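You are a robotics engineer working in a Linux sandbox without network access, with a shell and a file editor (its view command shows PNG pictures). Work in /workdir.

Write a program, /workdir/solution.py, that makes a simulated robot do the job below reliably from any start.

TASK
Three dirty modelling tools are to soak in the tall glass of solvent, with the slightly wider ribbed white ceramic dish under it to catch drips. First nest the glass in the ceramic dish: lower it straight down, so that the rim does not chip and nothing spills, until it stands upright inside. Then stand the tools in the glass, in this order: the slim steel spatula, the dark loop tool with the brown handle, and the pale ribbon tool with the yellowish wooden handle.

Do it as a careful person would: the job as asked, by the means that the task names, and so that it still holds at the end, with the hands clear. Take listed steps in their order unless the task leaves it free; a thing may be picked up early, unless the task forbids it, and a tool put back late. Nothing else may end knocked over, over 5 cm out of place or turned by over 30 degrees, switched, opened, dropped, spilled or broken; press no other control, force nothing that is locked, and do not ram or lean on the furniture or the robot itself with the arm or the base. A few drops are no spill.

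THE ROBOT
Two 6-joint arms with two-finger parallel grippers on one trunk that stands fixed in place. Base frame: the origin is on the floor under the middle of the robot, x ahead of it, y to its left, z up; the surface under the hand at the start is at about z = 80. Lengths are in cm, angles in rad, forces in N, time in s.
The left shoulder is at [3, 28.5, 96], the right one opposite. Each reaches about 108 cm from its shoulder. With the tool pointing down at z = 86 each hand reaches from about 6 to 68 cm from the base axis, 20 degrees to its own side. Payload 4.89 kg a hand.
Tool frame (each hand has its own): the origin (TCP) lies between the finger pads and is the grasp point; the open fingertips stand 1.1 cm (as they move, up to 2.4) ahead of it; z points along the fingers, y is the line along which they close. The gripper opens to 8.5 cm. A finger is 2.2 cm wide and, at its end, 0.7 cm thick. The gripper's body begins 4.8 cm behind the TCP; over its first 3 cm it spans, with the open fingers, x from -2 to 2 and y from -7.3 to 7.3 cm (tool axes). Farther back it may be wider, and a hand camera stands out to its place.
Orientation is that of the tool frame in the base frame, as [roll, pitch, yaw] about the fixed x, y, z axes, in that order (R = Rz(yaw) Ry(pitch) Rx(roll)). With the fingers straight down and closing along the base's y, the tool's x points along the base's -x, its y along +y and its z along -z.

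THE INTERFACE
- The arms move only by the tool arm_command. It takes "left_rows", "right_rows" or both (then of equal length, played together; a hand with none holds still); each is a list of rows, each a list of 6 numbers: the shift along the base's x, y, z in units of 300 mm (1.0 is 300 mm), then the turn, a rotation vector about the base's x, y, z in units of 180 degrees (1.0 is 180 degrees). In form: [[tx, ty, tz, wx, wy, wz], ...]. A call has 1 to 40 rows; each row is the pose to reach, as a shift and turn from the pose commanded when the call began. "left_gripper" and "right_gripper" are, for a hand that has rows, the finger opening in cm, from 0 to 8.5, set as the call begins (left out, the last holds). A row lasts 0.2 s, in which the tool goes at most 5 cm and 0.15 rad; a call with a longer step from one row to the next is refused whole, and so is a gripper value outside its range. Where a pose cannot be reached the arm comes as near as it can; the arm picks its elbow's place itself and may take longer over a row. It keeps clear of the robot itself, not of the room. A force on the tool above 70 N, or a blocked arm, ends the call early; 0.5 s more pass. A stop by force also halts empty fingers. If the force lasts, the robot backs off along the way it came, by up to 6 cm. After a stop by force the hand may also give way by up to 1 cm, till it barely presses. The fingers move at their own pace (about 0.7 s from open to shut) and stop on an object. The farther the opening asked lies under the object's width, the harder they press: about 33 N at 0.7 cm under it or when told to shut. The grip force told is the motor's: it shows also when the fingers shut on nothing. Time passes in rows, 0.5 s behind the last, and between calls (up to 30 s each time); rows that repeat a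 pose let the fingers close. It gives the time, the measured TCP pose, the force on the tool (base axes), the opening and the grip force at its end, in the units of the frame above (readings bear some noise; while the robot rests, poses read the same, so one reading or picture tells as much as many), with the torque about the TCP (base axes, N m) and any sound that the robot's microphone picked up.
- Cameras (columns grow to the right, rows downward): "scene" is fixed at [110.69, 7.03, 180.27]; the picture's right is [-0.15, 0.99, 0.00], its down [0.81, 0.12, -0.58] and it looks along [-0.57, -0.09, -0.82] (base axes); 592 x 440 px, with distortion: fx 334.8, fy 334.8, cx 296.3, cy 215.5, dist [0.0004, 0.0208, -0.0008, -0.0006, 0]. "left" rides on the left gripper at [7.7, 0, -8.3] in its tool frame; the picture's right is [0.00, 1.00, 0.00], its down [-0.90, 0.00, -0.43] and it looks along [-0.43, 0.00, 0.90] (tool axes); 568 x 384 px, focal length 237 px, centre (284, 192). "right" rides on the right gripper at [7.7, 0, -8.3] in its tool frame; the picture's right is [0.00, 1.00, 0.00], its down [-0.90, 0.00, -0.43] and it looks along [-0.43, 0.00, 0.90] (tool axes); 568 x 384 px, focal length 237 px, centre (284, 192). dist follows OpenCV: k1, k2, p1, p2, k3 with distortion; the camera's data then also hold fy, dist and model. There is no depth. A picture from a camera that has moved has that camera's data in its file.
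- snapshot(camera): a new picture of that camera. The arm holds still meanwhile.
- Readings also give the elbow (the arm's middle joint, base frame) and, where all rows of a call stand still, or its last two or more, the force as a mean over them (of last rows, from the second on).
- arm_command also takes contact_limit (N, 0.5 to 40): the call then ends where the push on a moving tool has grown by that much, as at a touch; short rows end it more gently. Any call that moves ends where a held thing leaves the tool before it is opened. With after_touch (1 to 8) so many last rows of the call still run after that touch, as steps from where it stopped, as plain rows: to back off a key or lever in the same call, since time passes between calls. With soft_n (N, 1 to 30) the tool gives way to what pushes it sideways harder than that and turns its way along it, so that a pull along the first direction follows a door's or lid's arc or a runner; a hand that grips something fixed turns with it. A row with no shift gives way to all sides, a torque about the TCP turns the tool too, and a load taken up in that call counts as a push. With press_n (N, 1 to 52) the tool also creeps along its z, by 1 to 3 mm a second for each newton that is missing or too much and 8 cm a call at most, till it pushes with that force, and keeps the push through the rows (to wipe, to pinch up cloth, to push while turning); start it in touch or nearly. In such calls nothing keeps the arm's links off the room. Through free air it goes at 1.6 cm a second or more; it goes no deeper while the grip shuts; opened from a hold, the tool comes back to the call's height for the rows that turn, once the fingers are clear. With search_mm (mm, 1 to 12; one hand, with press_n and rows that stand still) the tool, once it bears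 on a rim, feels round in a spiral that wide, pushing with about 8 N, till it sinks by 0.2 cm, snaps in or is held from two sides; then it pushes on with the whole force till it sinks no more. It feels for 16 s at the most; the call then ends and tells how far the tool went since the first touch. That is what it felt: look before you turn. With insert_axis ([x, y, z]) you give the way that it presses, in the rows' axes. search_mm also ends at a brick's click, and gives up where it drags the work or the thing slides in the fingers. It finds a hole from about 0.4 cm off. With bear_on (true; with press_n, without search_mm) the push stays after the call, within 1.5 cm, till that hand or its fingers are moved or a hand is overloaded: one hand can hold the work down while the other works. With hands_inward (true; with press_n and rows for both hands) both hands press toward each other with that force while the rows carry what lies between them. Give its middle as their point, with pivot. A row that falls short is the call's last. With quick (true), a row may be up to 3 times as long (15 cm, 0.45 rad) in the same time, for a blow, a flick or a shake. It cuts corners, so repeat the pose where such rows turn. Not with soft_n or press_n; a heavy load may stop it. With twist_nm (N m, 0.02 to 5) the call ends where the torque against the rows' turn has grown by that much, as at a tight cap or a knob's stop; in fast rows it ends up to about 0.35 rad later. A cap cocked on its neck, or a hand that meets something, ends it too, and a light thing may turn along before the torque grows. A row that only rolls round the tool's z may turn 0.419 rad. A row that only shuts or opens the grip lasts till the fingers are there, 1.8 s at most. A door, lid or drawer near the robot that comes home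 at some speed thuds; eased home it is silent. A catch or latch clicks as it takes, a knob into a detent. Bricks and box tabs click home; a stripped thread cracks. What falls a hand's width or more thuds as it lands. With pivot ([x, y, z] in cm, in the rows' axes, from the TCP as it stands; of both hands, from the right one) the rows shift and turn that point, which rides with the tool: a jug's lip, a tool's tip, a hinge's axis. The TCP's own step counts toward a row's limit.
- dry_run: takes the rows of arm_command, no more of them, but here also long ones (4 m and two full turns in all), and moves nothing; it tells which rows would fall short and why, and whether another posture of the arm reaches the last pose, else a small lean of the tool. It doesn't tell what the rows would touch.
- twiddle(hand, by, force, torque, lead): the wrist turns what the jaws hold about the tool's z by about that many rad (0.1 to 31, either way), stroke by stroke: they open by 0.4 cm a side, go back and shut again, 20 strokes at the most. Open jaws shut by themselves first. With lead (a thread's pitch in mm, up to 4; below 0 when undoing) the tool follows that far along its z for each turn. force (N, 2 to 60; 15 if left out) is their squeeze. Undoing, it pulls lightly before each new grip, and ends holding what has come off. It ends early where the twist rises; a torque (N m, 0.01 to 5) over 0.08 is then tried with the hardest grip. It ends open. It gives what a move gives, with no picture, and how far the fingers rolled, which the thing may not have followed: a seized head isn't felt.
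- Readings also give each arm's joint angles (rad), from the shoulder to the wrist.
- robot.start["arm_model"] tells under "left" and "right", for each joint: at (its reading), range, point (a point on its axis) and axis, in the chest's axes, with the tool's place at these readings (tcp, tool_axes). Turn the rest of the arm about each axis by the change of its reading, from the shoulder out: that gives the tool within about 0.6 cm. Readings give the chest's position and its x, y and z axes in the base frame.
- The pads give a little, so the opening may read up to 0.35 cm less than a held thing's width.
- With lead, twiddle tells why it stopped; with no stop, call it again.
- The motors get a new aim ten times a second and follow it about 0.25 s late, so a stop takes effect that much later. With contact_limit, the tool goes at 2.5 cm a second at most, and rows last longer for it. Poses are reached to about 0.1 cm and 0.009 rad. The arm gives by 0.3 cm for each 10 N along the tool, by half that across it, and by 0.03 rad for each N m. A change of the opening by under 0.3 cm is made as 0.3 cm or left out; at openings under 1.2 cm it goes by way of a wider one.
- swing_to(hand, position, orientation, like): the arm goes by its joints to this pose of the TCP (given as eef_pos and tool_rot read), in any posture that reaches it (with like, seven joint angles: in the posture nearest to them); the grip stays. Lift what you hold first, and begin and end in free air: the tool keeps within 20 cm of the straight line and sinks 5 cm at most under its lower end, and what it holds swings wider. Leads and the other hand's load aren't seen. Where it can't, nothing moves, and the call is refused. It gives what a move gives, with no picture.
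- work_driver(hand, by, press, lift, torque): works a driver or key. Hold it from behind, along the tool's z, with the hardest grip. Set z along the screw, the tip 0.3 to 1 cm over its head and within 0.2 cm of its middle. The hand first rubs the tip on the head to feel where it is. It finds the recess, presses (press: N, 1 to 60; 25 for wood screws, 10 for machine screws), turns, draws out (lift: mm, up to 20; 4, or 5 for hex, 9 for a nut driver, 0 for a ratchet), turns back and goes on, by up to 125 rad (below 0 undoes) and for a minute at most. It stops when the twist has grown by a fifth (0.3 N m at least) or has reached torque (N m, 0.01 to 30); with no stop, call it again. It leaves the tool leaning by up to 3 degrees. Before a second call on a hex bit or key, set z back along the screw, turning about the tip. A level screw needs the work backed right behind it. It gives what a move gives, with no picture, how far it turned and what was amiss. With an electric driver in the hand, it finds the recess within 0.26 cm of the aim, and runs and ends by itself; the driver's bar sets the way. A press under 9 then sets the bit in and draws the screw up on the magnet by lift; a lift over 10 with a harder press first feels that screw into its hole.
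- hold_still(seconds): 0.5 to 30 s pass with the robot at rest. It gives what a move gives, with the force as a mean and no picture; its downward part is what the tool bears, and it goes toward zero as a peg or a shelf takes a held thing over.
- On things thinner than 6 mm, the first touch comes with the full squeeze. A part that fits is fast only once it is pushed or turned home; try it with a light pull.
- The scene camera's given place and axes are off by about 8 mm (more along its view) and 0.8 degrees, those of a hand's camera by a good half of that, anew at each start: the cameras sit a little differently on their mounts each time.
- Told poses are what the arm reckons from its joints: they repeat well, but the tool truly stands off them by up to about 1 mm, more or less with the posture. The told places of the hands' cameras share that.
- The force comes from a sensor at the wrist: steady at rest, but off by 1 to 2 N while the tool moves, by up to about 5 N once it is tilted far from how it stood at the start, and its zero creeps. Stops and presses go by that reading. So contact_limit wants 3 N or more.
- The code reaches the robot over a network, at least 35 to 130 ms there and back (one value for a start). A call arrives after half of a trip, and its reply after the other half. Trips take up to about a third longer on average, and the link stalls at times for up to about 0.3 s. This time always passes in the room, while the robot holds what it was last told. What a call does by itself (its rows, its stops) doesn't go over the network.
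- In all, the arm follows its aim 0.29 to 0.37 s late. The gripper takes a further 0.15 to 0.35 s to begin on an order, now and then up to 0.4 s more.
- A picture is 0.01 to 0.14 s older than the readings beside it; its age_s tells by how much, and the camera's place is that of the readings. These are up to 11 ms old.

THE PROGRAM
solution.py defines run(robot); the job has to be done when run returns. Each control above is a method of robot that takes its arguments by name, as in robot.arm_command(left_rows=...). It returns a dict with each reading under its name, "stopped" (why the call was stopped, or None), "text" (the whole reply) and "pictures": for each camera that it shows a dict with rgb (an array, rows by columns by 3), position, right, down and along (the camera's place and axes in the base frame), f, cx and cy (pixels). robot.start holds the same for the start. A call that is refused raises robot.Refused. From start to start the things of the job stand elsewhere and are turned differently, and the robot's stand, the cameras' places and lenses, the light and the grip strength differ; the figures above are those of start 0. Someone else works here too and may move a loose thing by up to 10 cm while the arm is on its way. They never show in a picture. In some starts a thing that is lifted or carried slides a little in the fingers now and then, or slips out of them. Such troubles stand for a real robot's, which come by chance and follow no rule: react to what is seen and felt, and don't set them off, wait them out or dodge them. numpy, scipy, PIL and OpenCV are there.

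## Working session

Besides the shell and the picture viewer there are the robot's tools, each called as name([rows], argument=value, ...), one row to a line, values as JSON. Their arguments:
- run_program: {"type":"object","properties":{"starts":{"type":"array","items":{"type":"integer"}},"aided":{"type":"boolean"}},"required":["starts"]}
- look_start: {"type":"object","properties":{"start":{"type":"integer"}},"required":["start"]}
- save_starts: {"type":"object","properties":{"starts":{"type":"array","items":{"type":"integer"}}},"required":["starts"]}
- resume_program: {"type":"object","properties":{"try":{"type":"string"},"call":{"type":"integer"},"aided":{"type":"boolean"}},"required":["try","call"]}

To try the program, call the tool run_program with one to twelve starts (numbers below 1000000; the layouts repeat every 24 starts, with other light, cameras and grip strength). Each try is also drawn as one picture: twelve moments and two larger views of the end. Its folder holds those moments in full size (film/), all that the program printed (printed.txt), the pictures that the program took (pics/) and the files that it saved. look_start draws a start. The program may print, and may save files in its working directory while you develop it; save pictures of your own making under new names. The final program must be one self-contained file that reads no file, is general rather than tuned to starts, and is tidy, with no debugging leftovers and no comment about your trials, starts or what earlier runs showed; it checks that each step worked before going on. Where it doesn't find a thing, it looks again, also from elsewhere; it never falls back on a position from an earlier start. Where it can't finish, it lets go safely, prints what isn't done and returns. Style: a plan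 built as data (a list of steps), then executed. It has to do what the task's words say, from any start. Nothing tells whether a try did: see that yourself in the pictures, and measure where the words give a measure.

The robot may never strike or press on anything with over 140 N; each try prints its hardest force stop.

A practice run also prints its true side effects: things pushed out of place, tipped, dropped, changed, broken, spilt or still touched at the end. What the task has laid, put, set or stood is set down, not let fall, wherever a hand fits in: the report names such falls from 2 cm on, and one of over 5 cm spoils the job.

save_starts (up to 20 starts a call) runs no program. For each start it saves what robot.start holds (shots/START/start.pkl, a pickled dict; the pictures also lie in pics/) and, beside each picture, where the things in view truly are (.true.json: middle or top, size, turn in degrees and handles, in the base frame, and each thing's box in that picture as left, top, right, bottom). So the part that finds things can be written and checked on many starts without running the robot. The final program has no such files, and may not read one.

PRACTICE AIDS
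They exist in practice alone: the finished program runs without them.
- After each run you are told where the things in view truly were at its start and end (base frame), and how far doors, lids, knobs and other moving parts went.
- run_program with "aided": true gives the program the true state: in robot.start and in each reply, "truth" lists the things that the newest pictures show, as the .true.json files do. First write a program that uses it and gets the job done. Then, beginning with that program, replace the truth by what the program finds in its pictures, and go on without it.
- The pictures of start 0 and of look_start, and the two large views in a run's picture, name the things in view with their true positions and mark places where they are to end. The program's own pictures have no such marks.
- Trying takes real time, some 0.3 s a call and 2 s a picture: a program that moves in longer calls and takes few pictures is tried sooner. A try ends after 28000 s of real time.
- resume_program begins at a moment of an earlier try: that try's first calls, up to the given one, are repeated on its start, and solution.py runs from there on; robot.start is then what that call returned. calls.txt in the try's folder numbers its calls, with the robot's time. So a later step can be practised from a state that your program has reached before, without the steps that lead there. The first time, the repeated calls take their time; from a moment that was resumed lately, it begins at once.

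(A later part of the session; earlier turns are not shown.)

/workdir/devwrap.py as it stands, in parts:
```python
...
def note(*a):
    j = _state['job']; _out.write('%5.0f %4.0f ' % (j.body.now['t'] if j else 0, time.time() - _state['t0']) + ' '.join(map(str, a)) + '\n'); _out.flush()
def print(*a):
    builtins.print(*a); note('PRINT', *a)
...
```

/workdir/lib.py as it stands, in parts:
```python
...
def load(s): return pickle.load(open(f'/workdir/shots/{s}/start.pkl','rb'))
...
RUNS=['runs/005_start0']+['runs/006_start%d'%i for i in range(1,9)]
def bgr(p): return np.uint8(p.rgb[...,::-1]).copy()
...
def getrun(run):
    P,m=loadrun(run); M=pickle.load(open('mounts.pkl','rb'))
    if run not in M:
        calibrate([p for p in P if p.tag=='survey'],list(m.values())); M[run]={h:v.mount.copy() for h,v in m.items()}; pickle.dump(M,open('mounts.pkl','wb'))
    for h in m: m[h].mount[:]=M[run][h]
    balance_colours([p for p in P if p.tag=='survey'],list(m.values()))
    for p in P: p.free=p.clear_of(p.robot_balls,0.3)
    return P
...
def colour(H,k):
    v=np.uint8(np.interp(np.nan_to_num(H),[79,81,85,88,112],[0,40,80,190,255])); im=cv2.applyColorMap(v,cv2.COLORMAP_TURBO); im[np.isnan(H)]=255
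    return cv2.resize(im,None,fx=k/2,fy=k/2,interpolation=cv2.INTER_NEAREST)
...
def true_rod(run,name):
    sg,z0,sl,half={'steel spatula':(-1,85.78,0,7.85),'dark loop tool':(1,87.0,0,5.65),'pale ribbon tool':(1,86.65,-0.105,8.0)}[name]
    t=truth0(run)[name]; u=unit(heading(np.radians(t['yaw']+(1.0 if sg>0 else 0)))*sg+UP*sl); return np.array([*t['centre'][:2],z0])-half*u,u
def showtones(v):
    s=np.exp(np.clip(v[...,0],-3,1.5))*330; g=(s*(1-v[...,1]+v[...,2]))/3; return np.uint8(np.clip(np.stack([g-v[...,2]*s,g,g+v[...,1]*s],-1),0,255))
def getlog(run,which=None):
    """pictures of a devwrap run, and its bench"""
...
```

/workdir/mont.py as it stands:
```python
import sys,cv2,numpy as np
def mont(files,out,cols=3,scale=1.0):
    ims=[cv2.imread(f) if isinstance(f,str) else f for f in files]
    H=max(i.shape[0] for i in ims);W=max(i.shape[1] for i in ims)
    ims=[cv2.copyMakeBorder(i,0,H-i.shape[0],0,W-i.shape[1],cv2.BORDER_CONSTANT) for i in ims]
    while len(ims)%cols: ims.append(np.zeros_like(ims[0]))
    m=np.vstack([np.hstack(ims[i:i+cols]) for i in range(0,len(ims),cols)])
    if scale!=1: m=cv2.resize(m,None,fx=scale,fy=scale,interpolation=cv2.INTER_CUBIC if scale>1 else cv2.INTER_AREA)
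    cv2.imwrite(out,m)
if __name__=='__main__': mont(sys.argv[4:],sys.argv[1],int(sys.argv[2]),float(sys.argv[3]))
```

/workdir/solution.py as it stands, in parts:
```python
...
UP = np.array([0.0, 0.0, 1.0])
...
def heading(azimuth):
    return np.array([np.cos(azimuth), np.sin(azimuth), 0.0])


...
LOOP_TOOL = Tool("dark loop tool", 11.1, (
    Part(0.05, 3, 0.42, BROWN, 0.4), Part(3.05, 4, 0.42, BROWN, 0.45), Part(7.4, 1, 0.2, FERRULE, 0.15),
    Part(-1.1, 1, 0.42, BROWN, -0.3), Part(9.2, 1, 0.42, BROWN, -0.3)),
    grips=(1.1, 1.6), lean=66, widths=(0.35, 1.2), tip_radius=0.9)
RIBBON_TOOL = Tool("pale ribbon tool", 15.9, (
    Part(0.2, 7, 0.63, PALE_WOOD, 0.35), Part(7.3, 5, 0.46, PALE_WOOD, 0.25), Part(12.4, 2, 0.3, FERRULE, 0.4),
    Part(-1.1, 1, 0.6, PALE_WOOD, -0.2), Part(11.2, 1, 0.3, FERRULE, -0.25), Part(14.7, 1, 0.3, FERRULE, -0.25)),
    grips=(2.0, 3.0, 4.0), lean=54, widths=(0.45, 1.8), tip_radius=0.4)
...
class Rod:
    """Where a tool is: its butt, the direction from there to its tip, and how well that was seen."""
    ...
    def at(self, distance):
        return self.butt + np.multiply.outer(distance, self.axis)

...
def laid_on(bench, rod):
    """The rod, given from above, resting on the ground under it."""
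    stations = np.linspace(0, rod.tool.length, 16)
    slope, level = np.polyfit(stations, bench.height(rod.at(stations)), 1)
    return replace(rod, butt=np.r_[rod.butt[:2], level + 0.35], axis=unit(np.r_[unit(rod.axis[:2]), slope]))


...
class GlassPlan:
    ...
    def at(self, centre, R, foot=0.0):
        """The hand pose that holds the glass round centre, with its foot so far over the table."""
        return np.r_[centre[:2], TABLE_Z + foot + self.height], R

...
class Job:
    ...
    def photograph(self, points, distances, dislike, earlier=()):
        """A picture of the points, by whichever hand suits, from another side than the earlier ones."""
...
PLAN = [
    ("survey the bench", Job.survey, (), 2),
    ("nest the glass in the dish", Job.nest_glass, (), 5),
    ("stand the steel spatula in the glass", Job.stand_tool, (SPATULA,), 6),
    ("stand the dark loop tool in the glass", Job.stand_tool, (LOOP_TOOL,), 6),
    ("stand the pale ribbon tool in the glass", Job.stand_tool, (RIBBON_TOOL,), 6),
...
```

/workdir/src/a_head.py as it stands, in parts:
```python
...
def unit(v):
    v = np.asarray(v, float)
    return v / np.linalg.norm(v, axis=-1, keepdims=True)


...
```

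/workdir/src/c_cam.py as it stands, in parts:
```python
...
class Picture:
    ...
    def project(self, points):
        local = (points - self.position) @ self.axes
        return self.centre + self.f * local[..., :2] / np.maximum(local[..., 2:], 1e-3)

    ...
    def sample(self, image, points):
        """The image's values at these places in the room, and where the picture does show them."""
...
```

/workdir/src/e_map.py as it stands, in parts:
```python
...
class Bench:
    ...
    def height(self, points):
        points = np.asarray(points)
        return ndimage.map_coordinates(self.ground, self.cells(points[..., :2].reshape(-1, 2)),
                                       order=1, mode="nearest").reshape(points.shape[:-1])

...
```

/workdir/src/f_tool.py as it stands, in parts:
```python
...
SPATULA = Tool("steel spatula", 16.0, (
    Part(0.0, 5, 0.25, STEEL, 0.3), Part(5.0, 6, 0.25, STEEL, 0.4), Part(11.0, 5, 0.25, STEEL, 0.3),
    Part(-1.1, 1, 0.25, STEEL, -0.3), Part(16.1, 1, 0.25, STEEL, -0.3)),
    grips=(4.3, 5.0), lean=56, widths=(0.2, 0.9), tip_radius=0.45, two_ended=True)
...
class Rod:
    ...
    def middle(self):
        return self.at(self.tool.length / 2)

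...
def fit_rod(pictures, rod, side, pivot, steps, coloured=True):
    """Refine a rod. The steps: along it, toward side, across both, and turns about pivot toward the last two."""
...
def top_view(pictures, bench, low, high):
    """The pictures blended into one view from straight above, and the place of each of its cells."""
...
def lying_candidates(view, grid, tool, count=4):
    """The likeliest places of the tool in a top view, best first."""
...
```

```bash
cd /workdir && cat > t8.py <<'EOF'
from lib import *
P,b=getlog('runs/013_start0'); Q,b=getlog('runs/013_start7')
mont([bgr(p) for p in (P[43],P[44],Q[42],Q[43],Q[46],Q[47],Q[48],Q[44],Q[45])],'v/a.png',3)
EOF
python t8.py
```

```text
(no output)
```

View /workdir/v/a.png

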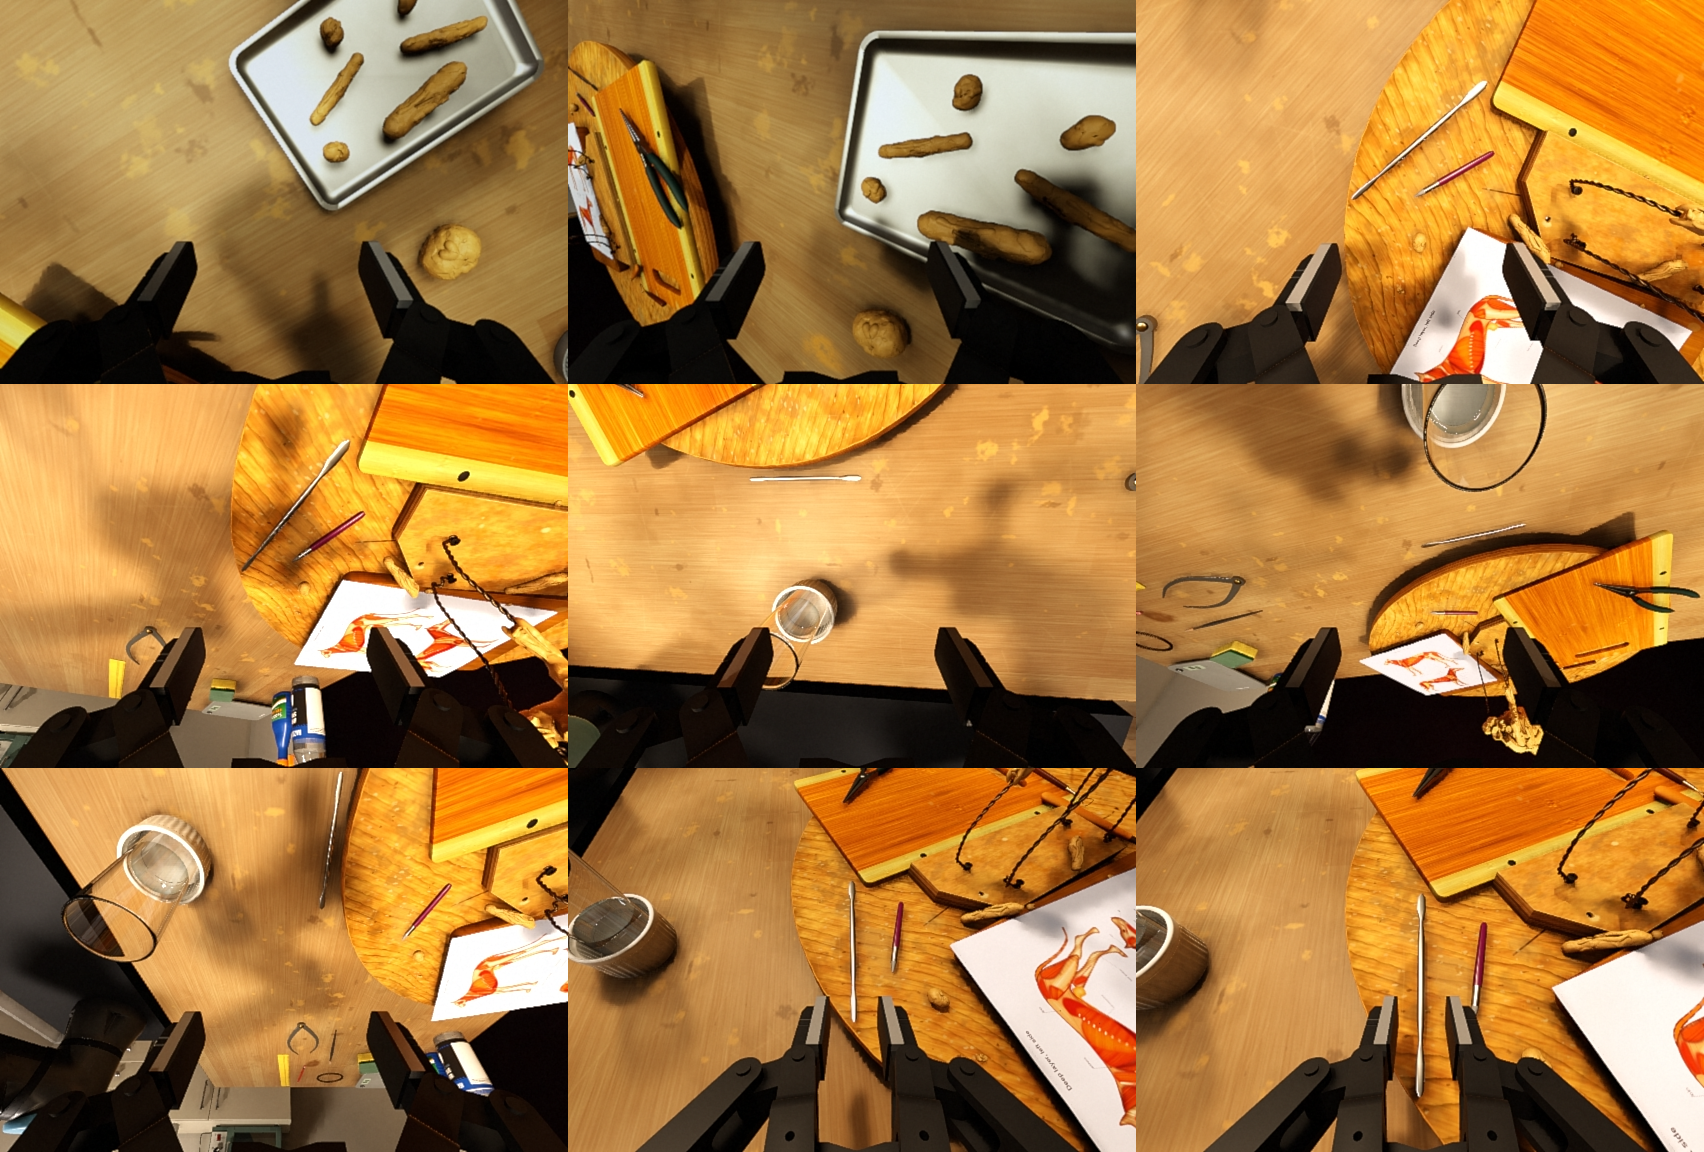

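```bash
cd /workdir && cat > t8.py <<'EOF'
from lib import *
Q,b=getlog('runs/013_start7')
c=np.array([46,-5.])
ims=[]
for S in ([46,47,48],[46],[47],[48]):
    v,g=top_view([Q[i] for i in S],b,c-24,c+24); ims.append(cv2.resize(showtones(np.nan_to_num(v)),None,fx=1.5,fy=1.5))
    print([ (r.middle[:2].round(1),round(r.score,2)) for r in lying_candidates(v,g,SPATULA,3)])
ims.append(cv2.resize(colour(g[...,2],2),None,fx=1.5,fy=1.5))
mont(ims,'v/a.png',5)
print(b.height(np.array([[x,-3.5] for x in np.arange(48,60)])))
EOF
python t8.py
```

```text
[(array([31.6,  0.2]), 0.22), (array([32.8, -5.4]), 0.21), (array([28. , -3.1]), 0.2)]
[(array([30.1,  1.9]), 0.23), (array([36.4, -1.5]), 0.22), (array([27.1, -3.7]), 0.18)]
[(array([38.6, -7.1]), 0.19), (array([37.9, -1. ]), 0.17), (array([38.7,  3.3]), 0.15)]
[(array([28. , -3.1]), 0.25), (array([26.6, -7.2]), 0.24), (array([30.9, -1.8]), 0.21)]
[80.   80.   80.   80.   80.56 84.74 85.16 85.28 85.32 85.34 85.37 85.41]
```

View /workdir/v/a.png

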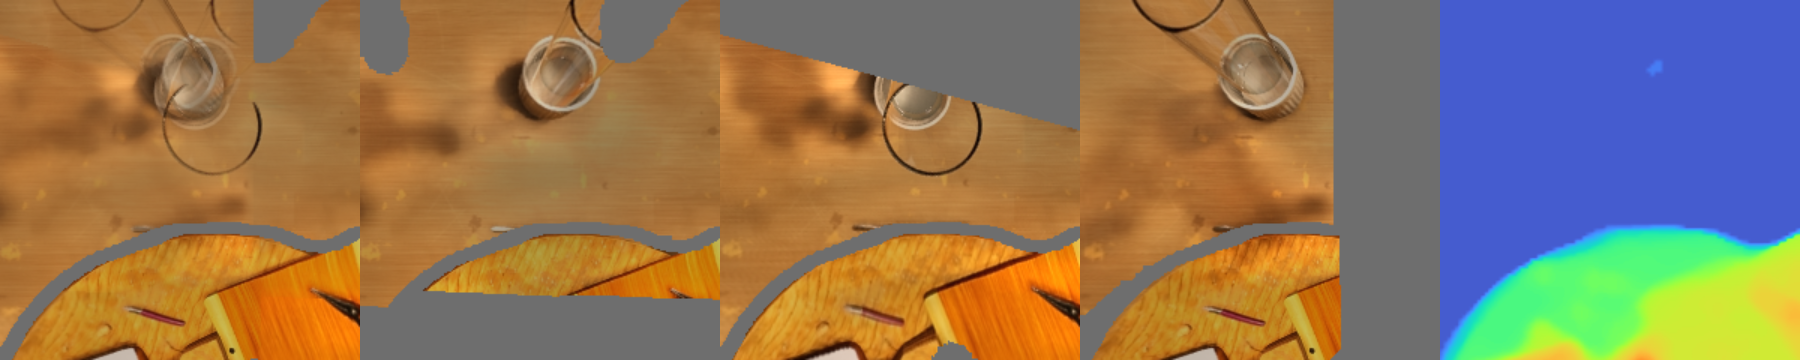

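```bash
cd /workdir && cat > t8.py <<'EOF'
from lib import *
ims=[]
for run in RUNS[:4]+RUNS[5:7]:
    P=getrun(run)
    a,u=true_rod(run,'dark loop tool'); c=a+u*4+[1,-5,0]
    cand=[p for p in P if p.tag!='survey' and p.sample(p.grey,np.array([c,a,a+11*u]))[1].all()]
    cand.sort(key=lambda p:np.linalg.norm(p.position-c)-15*unit(p.position-c)[2])
    p=cand[0]; print(run,p.tag,np.linalg.norm(p.position-c).round(1))
    k=int(237*11/np.linalg.norm(p.position-c))
    ims.append(cv2.resize(cv2.getRectSubPix(bgr(p),(2*k,2*k),tuple(p.project(c))),(520,520),interpolation=cv2.INTER_CUBIC))
mont(ims,'v/a.png',3)
EOF
python t8.py
```

```text
runs/005_start0 dark loop tool near 20.5
runs/006_start1 steel spatula mid 52.3
runs/006_start2 dark loop tool near 20.6
runs/006_start3 dark loop tool near 21.1
runs/006_start5 dark loop tool near 18.9
runs/006_start6 dark loop tool gripped 17.2
```

View /workdir/v/a.png

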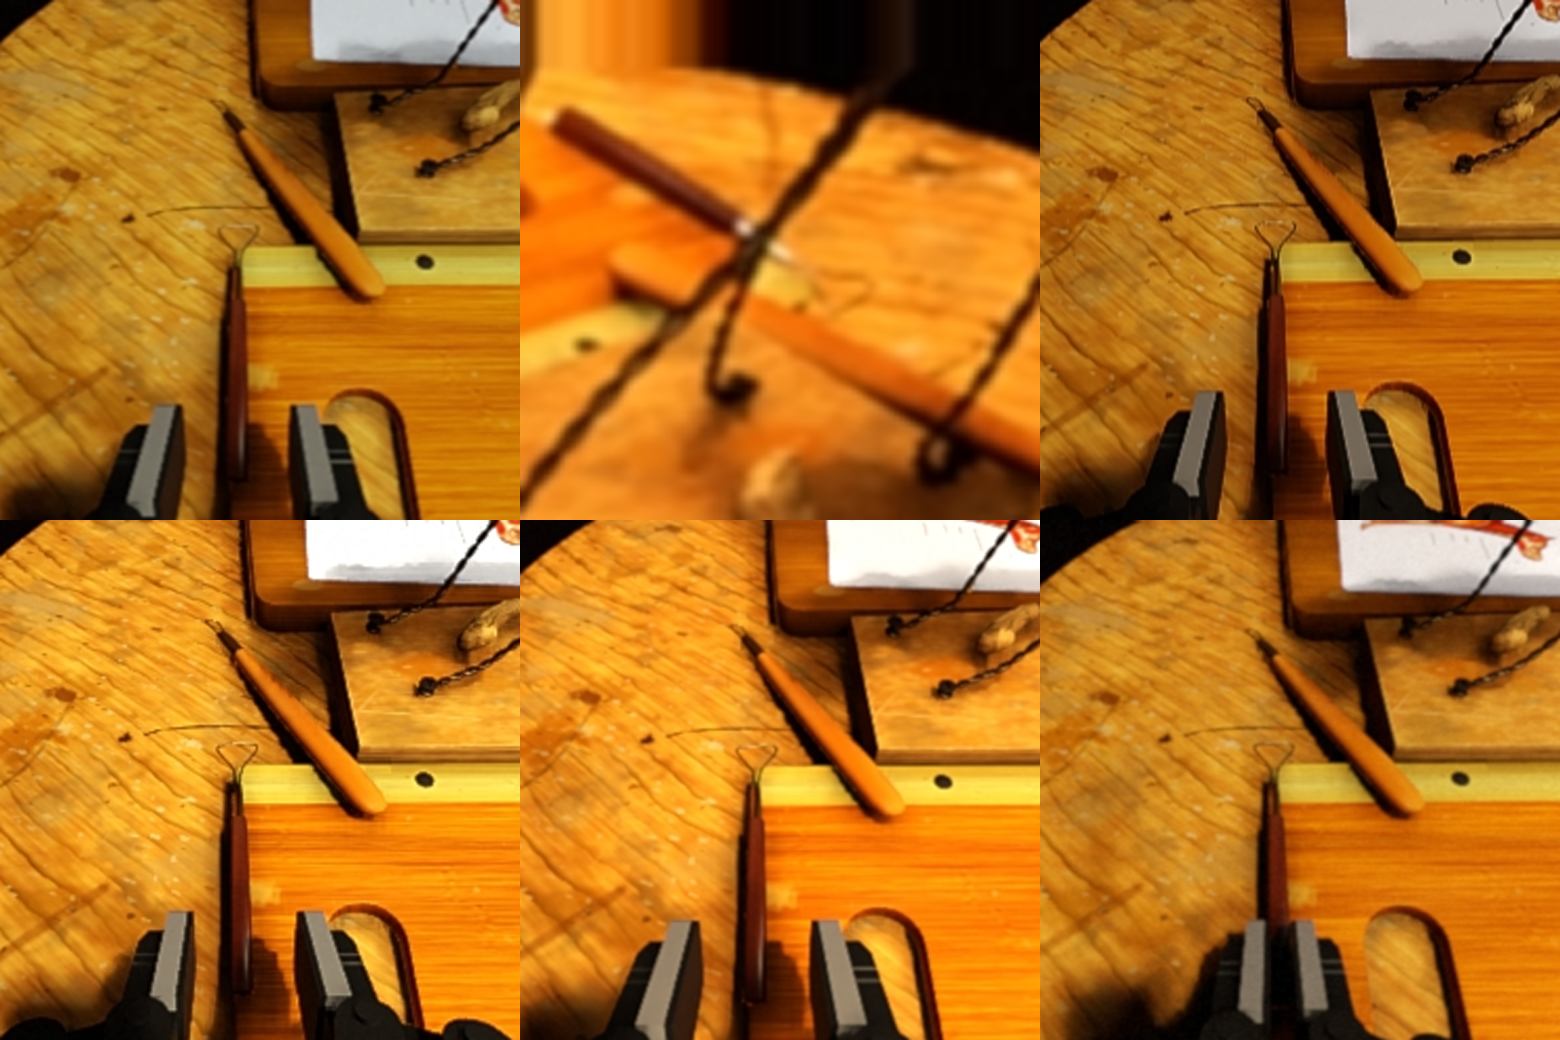

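```bash
cd /workdir && cat > collect.py <<'EOF'

def _collect(job):
    out = []
    for tool, name in ((SPATULA, 'steel spatula'), (LOOP_TOOL, 'dark loop tool'), (RIBBON_TOOL, 'pale ribbon tool')):
        rods = [laid_on(job.room.bench, rod) for rod in lying_candidates(*job.overview, tool, 6)]
        t = _state['truth'][name]
        if all(np.linalg.norm(r.middle[:2] - t['centre'][:2]) > 2 for r in rods):
            u = heading(np.radians(t['yaw']))
            rods.append(laid_on(job.room.bench, Rod(tool, np.array(t['centre']) - u * tool.length / 2, u)))
        for guess in rods:
            points = guess.at(np.array([0, 0.5, 1]) * guess.tool.length) + UP * 0.5
            pictures = []
            try:
                for _ in range(2):
                    pictures.append(job.photograph(points, (21, 26, 32), from_above, pictures))
            except Failed as e:
                note('failed', e); continue
            out.append((name, guess.butt, guess.axis, guess.score, [len(_log) - 2, len(_log) - 1]))
            pickle.dump(out, open('cands.pkl', 'wb'))
PLAN[1:] = [('collect', _collect, (), 1)]
EOF
cat src/*.py devwrap.py collect.py > solution.py
```

```text
(no output)
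```

run_program(starts=[2,3,5,9,12,14], aided=true)

```text
start 2: the program ran to its end; ended at 320 s after 139 calls; force stops 0; side effects: none; picture: runs/014_start2/film.png
truly, at the start (base frame, cm): tall glass middle [40.9, -9.6, 87.5], turned -31.0 degrees; spirit dish middle [28.2, -19.2, 82.3], turned 87.0 degrees; steel spatula middle [59.5, -13.8, 85.8], turned -95.0 degrees; dark loop tool middle [92.4, 9.7, 86.8], turned -69.0 degrees; pale ribbon tool middle [93.6, 1.0, 86.4], turned -43.0 degrees; clay nugget middle [66.2, -20.5, 86.0]; lid middle [92.0, -58.0, 103.5], turned -75.0 degrees; calipers middle [54.0, -59.2, 80.4], turned -84.0 degrees; purple clay shaper middle [64.0, -13.6, 85.8], turned -107.0 degrees; size list middle [84.7, -22.0, 87.3], its own corners [[68.1, -16.1, 87.4], [74.8, -36.6, 87.3], [101.3, -27.9, 87.1], [94.6, -7.4, 87.3]], 100% lying open; muscle chart middle [84.9, -22.0, 87.4], its own corners [[68.2, -16.1, 87.4], [75.0, -36.6, 87.4], [101.5, -27.9, 87.2], [94.7, -7.3, 87.4]], 100% lying open; clay twist middle [73.5, -12.8, 87.2]; calipers leg middle [50.0, -57.0, 80.4], turned to 0.0 degrees (shut -10.0, open 70.0); white spirit bottle middle [92.0, -58.0, 92.1], turned -75.0 degrees; brown wooden board middle [86.5, -19.4, 86.4], turned -67.0 degrees; art brush middle [61.5, -65.0, 80.5], turned -86.0 degrees
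truly, at the end (base frame, cm): tall glass middle [40.9, -9.6, 87.5], turned -31.0 degrees; spirit dish middle [28.2, -19.2, 82.3], turned 87.0 degrees; steel spatula middle [59.5, -13.8, 85.8], turned -95.0 degrees; dark loop tool middle [92.4, 9.7, 86.8], turned -69.0 degrees; pale ribbon tool middle [93.6, 1.0, 86.4], turned -43.0 degrees; pliers arm middle [67.5, 16.7, 87.1], turned to 0.0 degrees (shut 0.0, open 32.0); long-nosed pliers middle [64.3, 15.8, 87.1], turned -121.0 degrees; bamboo board middle [73.8, 10.2, 86.0], turned -69.0 degrees; clay dog model middle [79.6, -4.3, 97.8], turned -67.0 degrees; clay strip middle [85.4, -5.9, 87.8]; plywood turntable middle [83.7, -5.1, 84.6], turned to 0.0 degrees (shut 0.0, open 360.0); clay twist middle [73.5, -12.8, 87.2]; purple clay shaper middle [64.0, -13.6, 85.8], turned -107.0 degrees; clay pellet middle [58.7, 43.2, 81.2]; clay coil middle [54.2, 45.8, 81.0]; clay lump middle [72.1, 48.1, 81.5]
truly, parts that move: calipers leg turns from -10 (shut) to 70 (open) degrees: 0 at the start, 0 to 0 on the way, 0 at the end; bench cleaner bottle trigger turns from 0 (shut) to 20 (open) degrees: -0 at the start, -0 to -0 on the way, -0 at the end; pliers arm turns from 0 (shut) to 32 (open) degrees: 0 at the start, 0 to 0 on the way, 0 at the end; plywood turntable turns from 0 (shut) to 360 (open) degrees: 0 at the start, 0 to 0 on the way, 0 at the end
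Done: the glass stands in the dish with the three tools in it.

start 3: the program ran to its end; ended at 347 s after 144 calls; force stops 0; side effects: none; picture: runs/014_start3/film.png
truly, at the start (base frame, cm): tall glass middle [27.4, -32.5, 87.5], turned -98.0 degrees; spirit dish middle [26.4, 11.7, 82.3], turned 59.0 degrees; steel spatula middle [59.5, -8.8, 85.8], turned -95.0 degrees; dark loop tool middle [92.4, 14.7, 86.8], turned -69.0 degrees; pale ribbon tool middle [93.6, 6.0, 86.4], turned -43.0 degrees; clay nugget middle [66.2, -15.5, 86.0]; purple clay shaper middle [64.0, -8.6, 85.8], turned -107.0 degrees; calipers leg middle [50.0, -52.0, 80.4], turned to 0.0 degrees (shut -10.0, open 70.0); calipers middle [54.0, -54.2, 80.4], turned -84.0 degrees
truly, at the end (base frame, cm): tall glass middle [27.4, -32.5, 87.5], turned -98.0 degrees; spirit dish middle [26.4, 11.7, 82.3], turned 59.0 degrees; steel spatula middle [59.5, -8.8, 85.8], turned -95.0 degrees; dark loop tool middle [92.4, 14.7, 86.8], turned -69.0 degrees; pale ribbon tool middle [93.6, 6.0, 86.4], turned -43.0 degrees; bamboo board middle [73.8, 15.2, 86.0], turned -69.0 degrees; pliers arm middle [67.6, 21.7, 87.1], turned to 0.0 degrees (shut 0.0, open 32.0); clay dog model middle [79.6, 0.7, 97.8], turned -67.0 degrees; long-nosed pliers middle [64.3, 20.8, 87.1], turned -121.0 degrees; clay strip middle [85.4, -0.9, 87.8]; plywood turntable middle [83.7, -0.1, 84.6], turned to 0.0 degrees (shut 0.0, open 360.0); clay twist middle [73.5, -7.8, 87.2]; brown wooden board middle [86.5, -14.4, 86.4], turned -67.0 degrees; purple clay shaper middle [64.0, -8.6, 85.8], turned -107.0 degrees; muscle chart middle [84.9, -17.0, 87.4], its own corners [[68.2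, -11.1, 87.4], [75.0, -31.6, 87.4], [101.5, -22.9, 87.2], [94.7, -2.3, 87.4]], 100% lying open; size list middle [84.7, -17.0, 87.3], its own corners [[68.1, -11.1, 87.4], [74.8, -31.6, 87.3], [101.3, -22.9, 87.1], [94.6, -2.4, 87.3]], 100% lying open
truly, parts that move: calipers leg turns from -10 (shut) to 70 (open) degrees: 0 at the start, 0 to 0 on the way, 0 at the end; bench cleaner bottle trigger turns from 0 (shut) to 20 (open) degrees: -0 at the start, -0 to -0 on the way, -0 at the end; pliers arm turns from 0 (shut) to 32 (open) degrees: 0 at the start, 0 to 0 on the way, 0 at the end; plywood turntable turns from 0 (shut) to 360 (open) degrees: 0 at the start, 0 to 0 on the way, 0 at the end
Done: the glass stands in the dish with the three tools in it.

start 5: the program ran to its end; ended at 347 s after 145 calls; force stops 0; side effects: none; picture: runs/014_start5/film.png
truly, at the start (base frame, cm): tall glass middle [30.9, -30.6, 87.5], turned 162.0 degrees; spirit dish middle [31.8, 2.5, 82.3], turned -4.0 degrees; steel spatula middle [59.5, -8.8, 85.8], turned -95.0 degrees; dark loop tool middle [92.4, 14.7, 86.8], turned -69.0 degrees; pale ribbon tool middle [93.6, 6.0, 86.4], turned -43.0 degrees
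truly, at the end (base frame, cm): tall glass middle [30.9, -30.6, 87.5], turned 162.0 degrees; spirit dish middle [31.8, 2.5, 82.3], turned -4.0 degrees; steel spatula middle [59.5, -8.8, 85.8], turned -95.0 degrees; dark loop tool middle [92.4, 14.7, 86.8], turned -69.0 degrees; pale ribbon tool middle [93.6, 6.0, 86.4], turned -43.0 degrees; clay strip middle [85.4, -0.9, 87.8]; clay dog model middle [79.6, 0.7, 97.8], turned -67.0 degrees; plywood turntable middle [83.7, -0.1, 84.6], turned to 0.0 degrees (shut 0.0, open 360.0); bamboo board middle [73.8, 15.2, 86.0], turned -69.0 degrees; pliers arm middle [67.6, 21.7, 87.1], turned to 0.0 degrees (shut 0.0, open 32.0); long-nosed pliers middle [64.3, 20.8, 87.1], turned -121.0 degrees; brown wooden board middle [86.5, -14.4, 86.4], turned -67.0 degrees; clay twist middle [73.5, -7.8, 87.2]; muscle chart middle [84.9, -17.0, 87.4], its own corners [[68.2, -11.1, 87.4], [75.0, -31.6, 87.4], [101.5, -22.9, 87.2], [94.7, -2.3, 87.4]], 100% lying open; size list middle [84.7, -17.0, 87.3], its own corners [[68.1, -11.1, 87.4], [74.8, -31.6, 87.3], [101.3, -22.9, 87.1], [94.6, -2.4, 87.3]], 100% lying open; calipers leg middle [50.0, -52.0, 80.4], turned to 0.0 degrees (shut -10.0, open 70.0)
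truly, parts that move: calipers leg turns from -10 (shut) to 70 (open) degrees: 0 at the start, 0 to 0 on the way, 0 at the end; bench cleaner bottle trigger turns from 0 (shut) to 20 (open) degrees: -0 at the start, -0 to -0 on the way, -0 at the end; pliers arm turns from 0 (shut) to 32 (open) degrees: 0 at the start, 0 to 0 on the way, 0 at the end; plywood turntable turns from 0 (shut) to 360 (open) degrees: 0 at the start, 0 to 0 on the way, 0 at the end
Done: the glass stands in the dish with the three tools in it.

start 9: the program ran to its end; ended at 337 s after 144 calls; force stops 0; side effects: none; picture: runs/014_start9/film.png
truly, at the start (base frame, cm): tall glass middle [40.1, -35.8, 87.5], turned -55.0 degrees; spirit dish middle [34.6, -1.8, 82.3], turned 138.0 degrees; steel spatula middle [59.5, -13.8, 85.8], turned -95.0 degrees; dark loop tool middle [92.4, 9.8, 86.8], turned -69.0 degrees; pale ribbon tool middle [93.6, 1.0, 86.4], turned -43.0 degrees; long-nosed pliers middle [64.3, 15.8, 87.1], turned -121.0 degrees; pliers arm middle [67.5, 16.7, 87.1], turned to 0.0 degrees (shut 0.0, open 32.0); bamboo board middle [73.8, 10.2, 86.0], turned -69.0 degrees; purple clay shaper middle [64.0, -13.6, 85.8], turned -107.0 degrees; clay dog model middle [79.6, -4.3, 97.8], turned -67.0 degrees; clay nugget middle [66.2, -20.5, 86.0]
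truly, at the end (base frame, cm): tall glass middle [40.1, -35.8, 87.5], turned -55.0 degrees; spirit dish middle [34.6, -1.8, 82.3], turned 138.0 degrees; steel spatula middle [59.5, -13.8, 85.8], turned -95.0 degrees; dark loop tool middle [92.4, 9.8, 86.8], turned -69.0 degrees; pale ribbon tool middle [93.6, 1.0, 86.4], turned -43.0 degrees; muscle chart middle [84.9, -21.9, 87.4], its own corners [[68.2, -16.0, 87.4], [75.0, -36.6, 87.4], [101.5, -27.8, 87.2], [94.7, -7.3, 87.4]], 100% lying open; size list middle [84.7, -22.0, 87.3], its own corners [[68.1, -16.1, 87.4], [74.8, -36.6, 87.3], [101.3, -27.9, 87.1], [94.6, -7.4, 87.3]], 100% lying open; brown wooden board middle [86.5, -19.4, 86.4], turned -67.0 degrees; clay twist middle [73.5, -12.8, 87.2]; clay strip middle [85.4, -5.9, 87.8]; clay dog model middle [79.6, -4.3, 97.8], turned -67.0 degrees; plywood turntable middle [83.7, -5.1, 84.6], turned to 0.0 degrees (shut 0.0, open 360.0); white spirit bottle middle [92.0, -58.0, 92.1], turned -75.0 degrees; lid middle [92.0, -58.0, 103.5], turned -75.0 degrees; bamboo board middle [73.8, 10.2, 86.0], turned -69.0 degrees; clay pellet middle [49.9, 47.7, 81.2]
truly, parts that move: pliers arm turns from 0 (shut) to 32 (open) degrees: 0 at the start, 0 to 0 on the way, 0 at the end; bench cleaner bottle trigger turns from 0 (shut) to 20 (open) degrees: -0 at the start, -0 to -0 on the way, -0 at the end; calipers leg turns from -10 (shut) to 70 (open) degrees: 0 at the start, 0 to 0 on the way, 0 at the end; plywood turntable turns from 0 (shut) to 360 (open) degrees: 0 at the start, 0 to 0 on the way, 0 at the end
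Done: the glass stands in the dish with the three tools in it.

start 12: the program ran to its end; ended at 348 s after 144 calls; force stops 0; side effects: none; picture: runs/014_start12/film.png
truly, at the start (base frame, cm): tall glass middle [44.9, -7.5, 87.5], turned -141.0 degrees; spirit dish middle [30.5, 24.2, 82.3], turned 71.0 degrees; steel spatula middle [59.5, -13.8, 85.8], turned -95.0 degrees; dark loop tool middle [92.4, 9.7, 86.8], turned -69.0 degrees; pale ribbon tool middle [93.6, 1.0, 86.4], turned -43.0 degrees; clay nugget middle [66.2, -20.5, 86.0]; long-nosed pliers middle [64.3, 15.8, 87.1], turned -121.0 degrees; purple clay shaper middle [64.0, -13.6, 85.8], turned -107.0 degrees; pliers arm middle [67.5, 16.7, 87.1], turned to 0.0 degrees (shut 0.0, open 32.0); clay twist middle [73.5, -12.8, 87.2]; clay dog model middle [79.6, -4.3, 97.8], turned -67.0 degrees; size list middle [84.7, -22.0, 87.3], its own corners [[68.1, -16.1, 87.4], [74.8, -36.6, 87.3], [101.3, -27.9, 87.1], [94.6, -7.4, 87.3]], 100% lying open; muscle chart middle [84.9, -22.0, 87.4], its own corners [[68.2, -16.1, 87.4], [75.0, -36.6, 87.4], [101.5, -27.9, 87.2], [94.7, -7.3, 87.4]], 100% lying open; clay pellet middle [58.7, 43.2, 81.2]; clay coil middle [54.2, 45.8, 81.0]; bamboo board middle [73.8, 10.2, 86.0], turned -69.0 degrees
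truly, at the end (base frame, cm): tall glass middle [44.9, -7.5, 87.5], turned -141.0 degrees; spirit dish middle [30.5, 24.2, 82.3], turned 71.0 degrees; steel spatula middle [59.5, -13.8, 85.8], turned -95.0 degrees; dark loop tool middle [92.4, 9.7, 86.8], turned -69.0 degrees; pale ribbon tool middle [93.6, 1.0, 86.4], turned -43.0 degrees; bamboo board middle [73.8, 10.2, 86.0], turned -69.0 degrees; clay strip middle [85.4, -5.9, 87.8]; plywood turntable middle [83.7, -5.1, 84.6], turned to 0.0 degrees (shut 0.0, open 360.0); clay dog model middle [79.6, -4.3, 97.8], turned -67.0 degrees; pliers arm middle [67.5, 16.7, 87.1], turned to 0.0 degrees (shut 0.0, open 32.0); long-nosed pliers middle [64.3, 15.8, 87.1], turned -121.0 degrees; tool pot middle [91.0, 57.0, 84.9], turned -90.0 degrees; clay lump middle [72.1, 48.1, 81.5]; calipers leg middle [50.0, -57.0, 80.4], turned to 0.0 degrees (shut -10.0, open 70.0); calipers middle [54.0, -59.2, 80.4], turned -84.0 degrees; brown wooden board middle [86.5, -19.4, 86.4], turned -67.0 degrees
truly, parts that move: pliers arm turns from 0 (shut) to 32 (open) degrees: 0 at the start, 0 to 0 on the way, 0 at the end; bench cleaner bottle trigger turns from 0 (shut) to 20 (open) degrees: -0 at the start, -0 to -0 on the way, -0 at the end; calipers leg turns from -10 (shut) to 70 (open) degrees: 0 at the start, 0 to 0 on the way, 0 at the end; plywood turntable turns from 0 (shut) to 360 (open) degrees: 0 at the start, 0 to 0 on the way, 0 at the end
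Done: the glass stands in the dish with the three tools in it.

start 14: the program ran to its end; ended at 350 s after 144 calls; force stops 0; side effects: none; picture: runs/014_start14/film.png
truly, at the start (base frame, cm): tall glass middle [31.7, -3.1, 87.5], turned 8.0 degrees; spirit dish middle [27.2, 22.7, 82.3], turned -173.0 degrees; steel spatula middle [59.5, -8.8, 85.8], turned -95.0 degrees; dark loop tool middle [92.4, 14.7, 86.8], turned -69.0 degrees; pale ribbon tool middle [93.6, 6.0, 86.4], turned -43.0 degrees; long-nosed pliers middle [64.3, 20.8, 87.1], turned -121.0 degrees; pliers arm middle [67.6, 21.7, 87.1], turned to 0.0 degrees (shut 0.0, open 32.0); bamboo board middle [73.8, 15.2, 86.0], turned -69.0 degrees; clay dog model middle [79.6, 0.7, 97.8], turned -67.0 degrees
truly, at the end (base frame, cm): tall glass middle [31.7, -3.1, 87.5], turned 8.0 degrees; spirit dish middle [27.2, 22.7, 82.3], turned -173.0 degrees; steel spatula middle [59.5, -8.8, 85.8], turned -95.0 degrees; dark loop tool middle [92.4, 14.7, 86.8], turned -69.0 degrees; pale ribbon tool middle [93.6, 6.0, 86.4], turned -43.0 degrees; clay strip middle [85.4, -0.9, 87.8]; clay dog model middle [79.6, 0.7, 97.8], turned -67.0 degrees; plywood turntable middle [83.7, -0.1, 84.6], turned to 0.0 degrees (shut 0.0, open 360.0); bamboo board middle [73.8, 15.2, 86.0], turned -69.0 degrees; brown wooden board middle [86.5, -14.4, 86.4], turned -67.0 degrees; clay twist middle [73.5, -7.8, 87.2]; muscle chart middle [84.9, -17.0, 87.4], its own corners [[68.2, -11.1, 87.4], [75.0, -31.6, 87.4], [101.5, -22.9, 87.2], [94.7, -2.3, 87.4]], 100% lying open; size list middle [84.7, -17.0, 87.3], its own corners [[68.1, -11.1, 87.4], [74.8, -31.6, 87.3], [101.3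, -22.9, 87.1], [94.6, -2.4, 87.3]], 100% lying open; calipers leg middle [50.0, -52.0, 80.4], turned to 0.0 degrees (shut -10.0, open 70.0); calipers middle [54.0, -54.2, 80.4], turned -84.0 degrees
truly, parts that move: pliers arm turns from 0 (shut) to 32 (open) degrees: 0 at the start, 0 to 0 on the way, 0 at the end; bench cleaner bottle trigger turns from 0 (shut) to 20 (open) degrees: -0 at the start, -0 to -0 on the way, -0 at the end; calipers leg turns from -10 (shut) to 70 (open) degrees: 0 at the start, 0 to 0 on the way, 0 at the end; plywood turntable turns from 0 (shut) to 360 (open) degrees: 0 at the start, 0 to 0 on the way, 0 at the end
Done: the glass stands in the dish with the three tools in it.
```

```bash
cd /workdir && cat >> lib.py <<'EOF'
TOOLS={'steel spatula':SPATULA,'dark loop tool':LOOP_TOOL,'pale ribbon tool':RIBBON_TOOL}
COLL=['runs/014_start%d'%i for i in (2,3,5,9,12,14)]
def strip(p,butt,axis,length,k=20,w=2.5,m=2.5):
    side=unit(np.cross(axis,butt+axis*length/2-p.position))
    s,t=np.meshgrid(np.arange(-m,length+m,1/k),np.arange(-w,w,1/k))
    v,seen=p.sample(p.rgb/p.camera.cast.astype(np.float32),butt+s[...,None]*axis+t[...,None]*side)
    return np.uint8(np.clip(v[...,::-1],0,255)*(0.5+0.5*seen[...,None]))
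EOF
cat > t9.py <<'EOF'
from lib import *
D=[]
for run in COLL:
    P,b=getlog(run)
    for name,butt,axis,sc,ix in pickle.load(open(run+'/cands.pkl','rb')):
        tool=TOOLS[name]; pics=[P[i] for i in ix]; g=Rod(tool,butt,axis,sc)
        rod=fit_rod(pics,g,np.cross(UP,g.axis),tool.length/2,(0.25,0.15,0.2,0.025,0.035))
        a,u=true_rod(run,name); true=np.linalg.norm((rod.middle-a-u*tool.length/2)[:2])<1.5 and (tool.two_ended or u@rod.axis>0.9)
        D.append((run,name,true,sc,rod.butt,rod.axis,rod.score,ix))
    for name in TOOLS: print(run[-7:],name[:5],' '.join('%s(%d,%d) %.2f/%.2f'%('*' if d[2] else '',*(d[4]+d[5]*TOOLS[name].length/2)[:2],d[3],d[6]) for d in D if d[0]==run and d[1]==name))
    if run in COLL[:1]+COLL[3:4]:
        ims=[np.hstack([cv2.resize(strip(P[i],d[4],d[5],16),(420,100)) for i in d[7]]) for d in D if d[0]==run]
        mont(ims,'v/%s.png'%('a' if run==COLL[0] else 'b'),2)
pickle.dump(D,open('D.pkl','wb'))
EOF
python t9.py
```

```text
_start2 steel (54,40) 0.74/0.70 (62,51) 0.71/0.70 *(59,-13) 0.66/0.73 (62,47) 0.64/0.71 (46,47) 0.60/0.63 (46,52) 0.60/0.63
_start2 dark  *(92,9) 0.54/0.25 (91,12) 0.53/0.48 (83,-9) 0.52/0.50 (79,-11) 0.46/0.54 (90,-6) 0.45/0.34 (100,-42) 0.39/0.21
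_start2 pale  *(93,0) 0.57/0.62 (63,11) 0.48/0.51 (106,14) 0.47/0.37 (107,12) 0.45/0.24 (88,8) 0.45/0.35 (66,14) 0.44/0.32
_start3 steel (55,45) 0.74/0.72 (46,51) 0.70/0.66 (62,52) 0.68/0.75 *(59,-8) 0.63/0.77 (57,45) 0.49/0.64 (65,19) 0.49/0.46
_start3 dark  *(93,14) 0.56/0.29 (90,-1) 0.48/0.36 (83,-4) 0.47/0.41 (80,-5) 0.43/0.55 (86,-3) 0.42/0.43 (91,17) 0.35/0.42
_start3 pale  *(93,6) 0.58/0.64 (64,16) 0.47/0.39 (106,19) 0.45/0.35 (93,-26) 0.44/0.34 (103,21) 0.43/0.26 (88,13) 0.42/0.41
_start5 steel (46,52) 0.72/0.58 *(59,-8) 0.72/0.76 (54,45) 0.70/0.80 (62,52) 0.67/0.74 (66,20) 0.45/0.41 (57,44) 0.44/0.56
_start5 dark  (88,-2) 0.57/0.40 (83,-4) 0.53/0.46 (80,-5) 0.46/0.55 *(92,14) 0.42/0.31 (91,17) 0.37/0.54 (87,-28) 0.34/0.51
_start5 pale  *(93,5) 0.52/0.61 (105,20) 0.45/0.42 (64,16) 0.45/0.40 (93,-26) 0.45/0.41 (89,-28) 0.44/0.34 (109,15) 0.42/0.33
_start9 steel (54,40) 0.74/0.72 (61,51) 0.68/0.72 (62,48) 0.61/0.73 (46,52) 0.61/0.65 (46,48) 0.59/0.65 *(59,-13) 0.55/0.75
_start9 dark  (80,-10) 0.57/0.52 *(93,8) 0.53/0.30 (92,12) 0.49/0.57 (84,-9) 0.46/0.40 (90,-6) 0.45/0.48 (77,-12) 0.32/0.67
_start9 pale  *(93,1) 0.53/0.62 (105,15) 0.48/0.38 (63,11) 0.47/0.50 (108,12) 0.45/0.24 (88,8) 0.45/0.36 (93,-31) 0.45/0.37
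start12 steel (62,48) 0.76/0.70 (55,39) 0.75/0.69 (61,53) 0.70/0.75 (62,46) 0.62/0.70 *(59,-13) 0.56/0.70 (46,51) 0.56/0.60
start12 dark  *(93,8) 0.60/0.29 (82,-10) 0.54/0.55 (91,11) 0.53/0.39 (90,-6) 0.50/0.42 (85,-8) 0.49/0.40 (91,-1) 0.40/0.48
start12 pale  *(93,1) 0.55/0.63 (67,15) 0.51/0.44 (64,12) 0.49/0.46 (88,8) 0.46/0.38 (105,15) 0.46/0.36 (108,11) 0.42/0.36
start14 steel (55,44) 0.72/0.73 (46,51) 0.67/0.65 (62,52) 0.66/0.73 *(59,-8) 0.60/0.78 (52,44) 0.49/0.60 (65,19) 0.44/0.44
start14 dark  (77,-7) 0.53/0.59 (81,-5) 0.51/0.58 (88,-28) 0.47/0.37 *(92,14) 0.47/0.29 (91,17) 0.43/0.52 (90,-1) 0.40/0.34
start14 pale  *(93,5) 0.51/0.65 (64,16) 0.46/0.45 (106,19) 0.44/0.36 (92,-26) 0.43/0.39 (68,20) 0.43/0.41 (109,14) 0.42/0.35
```

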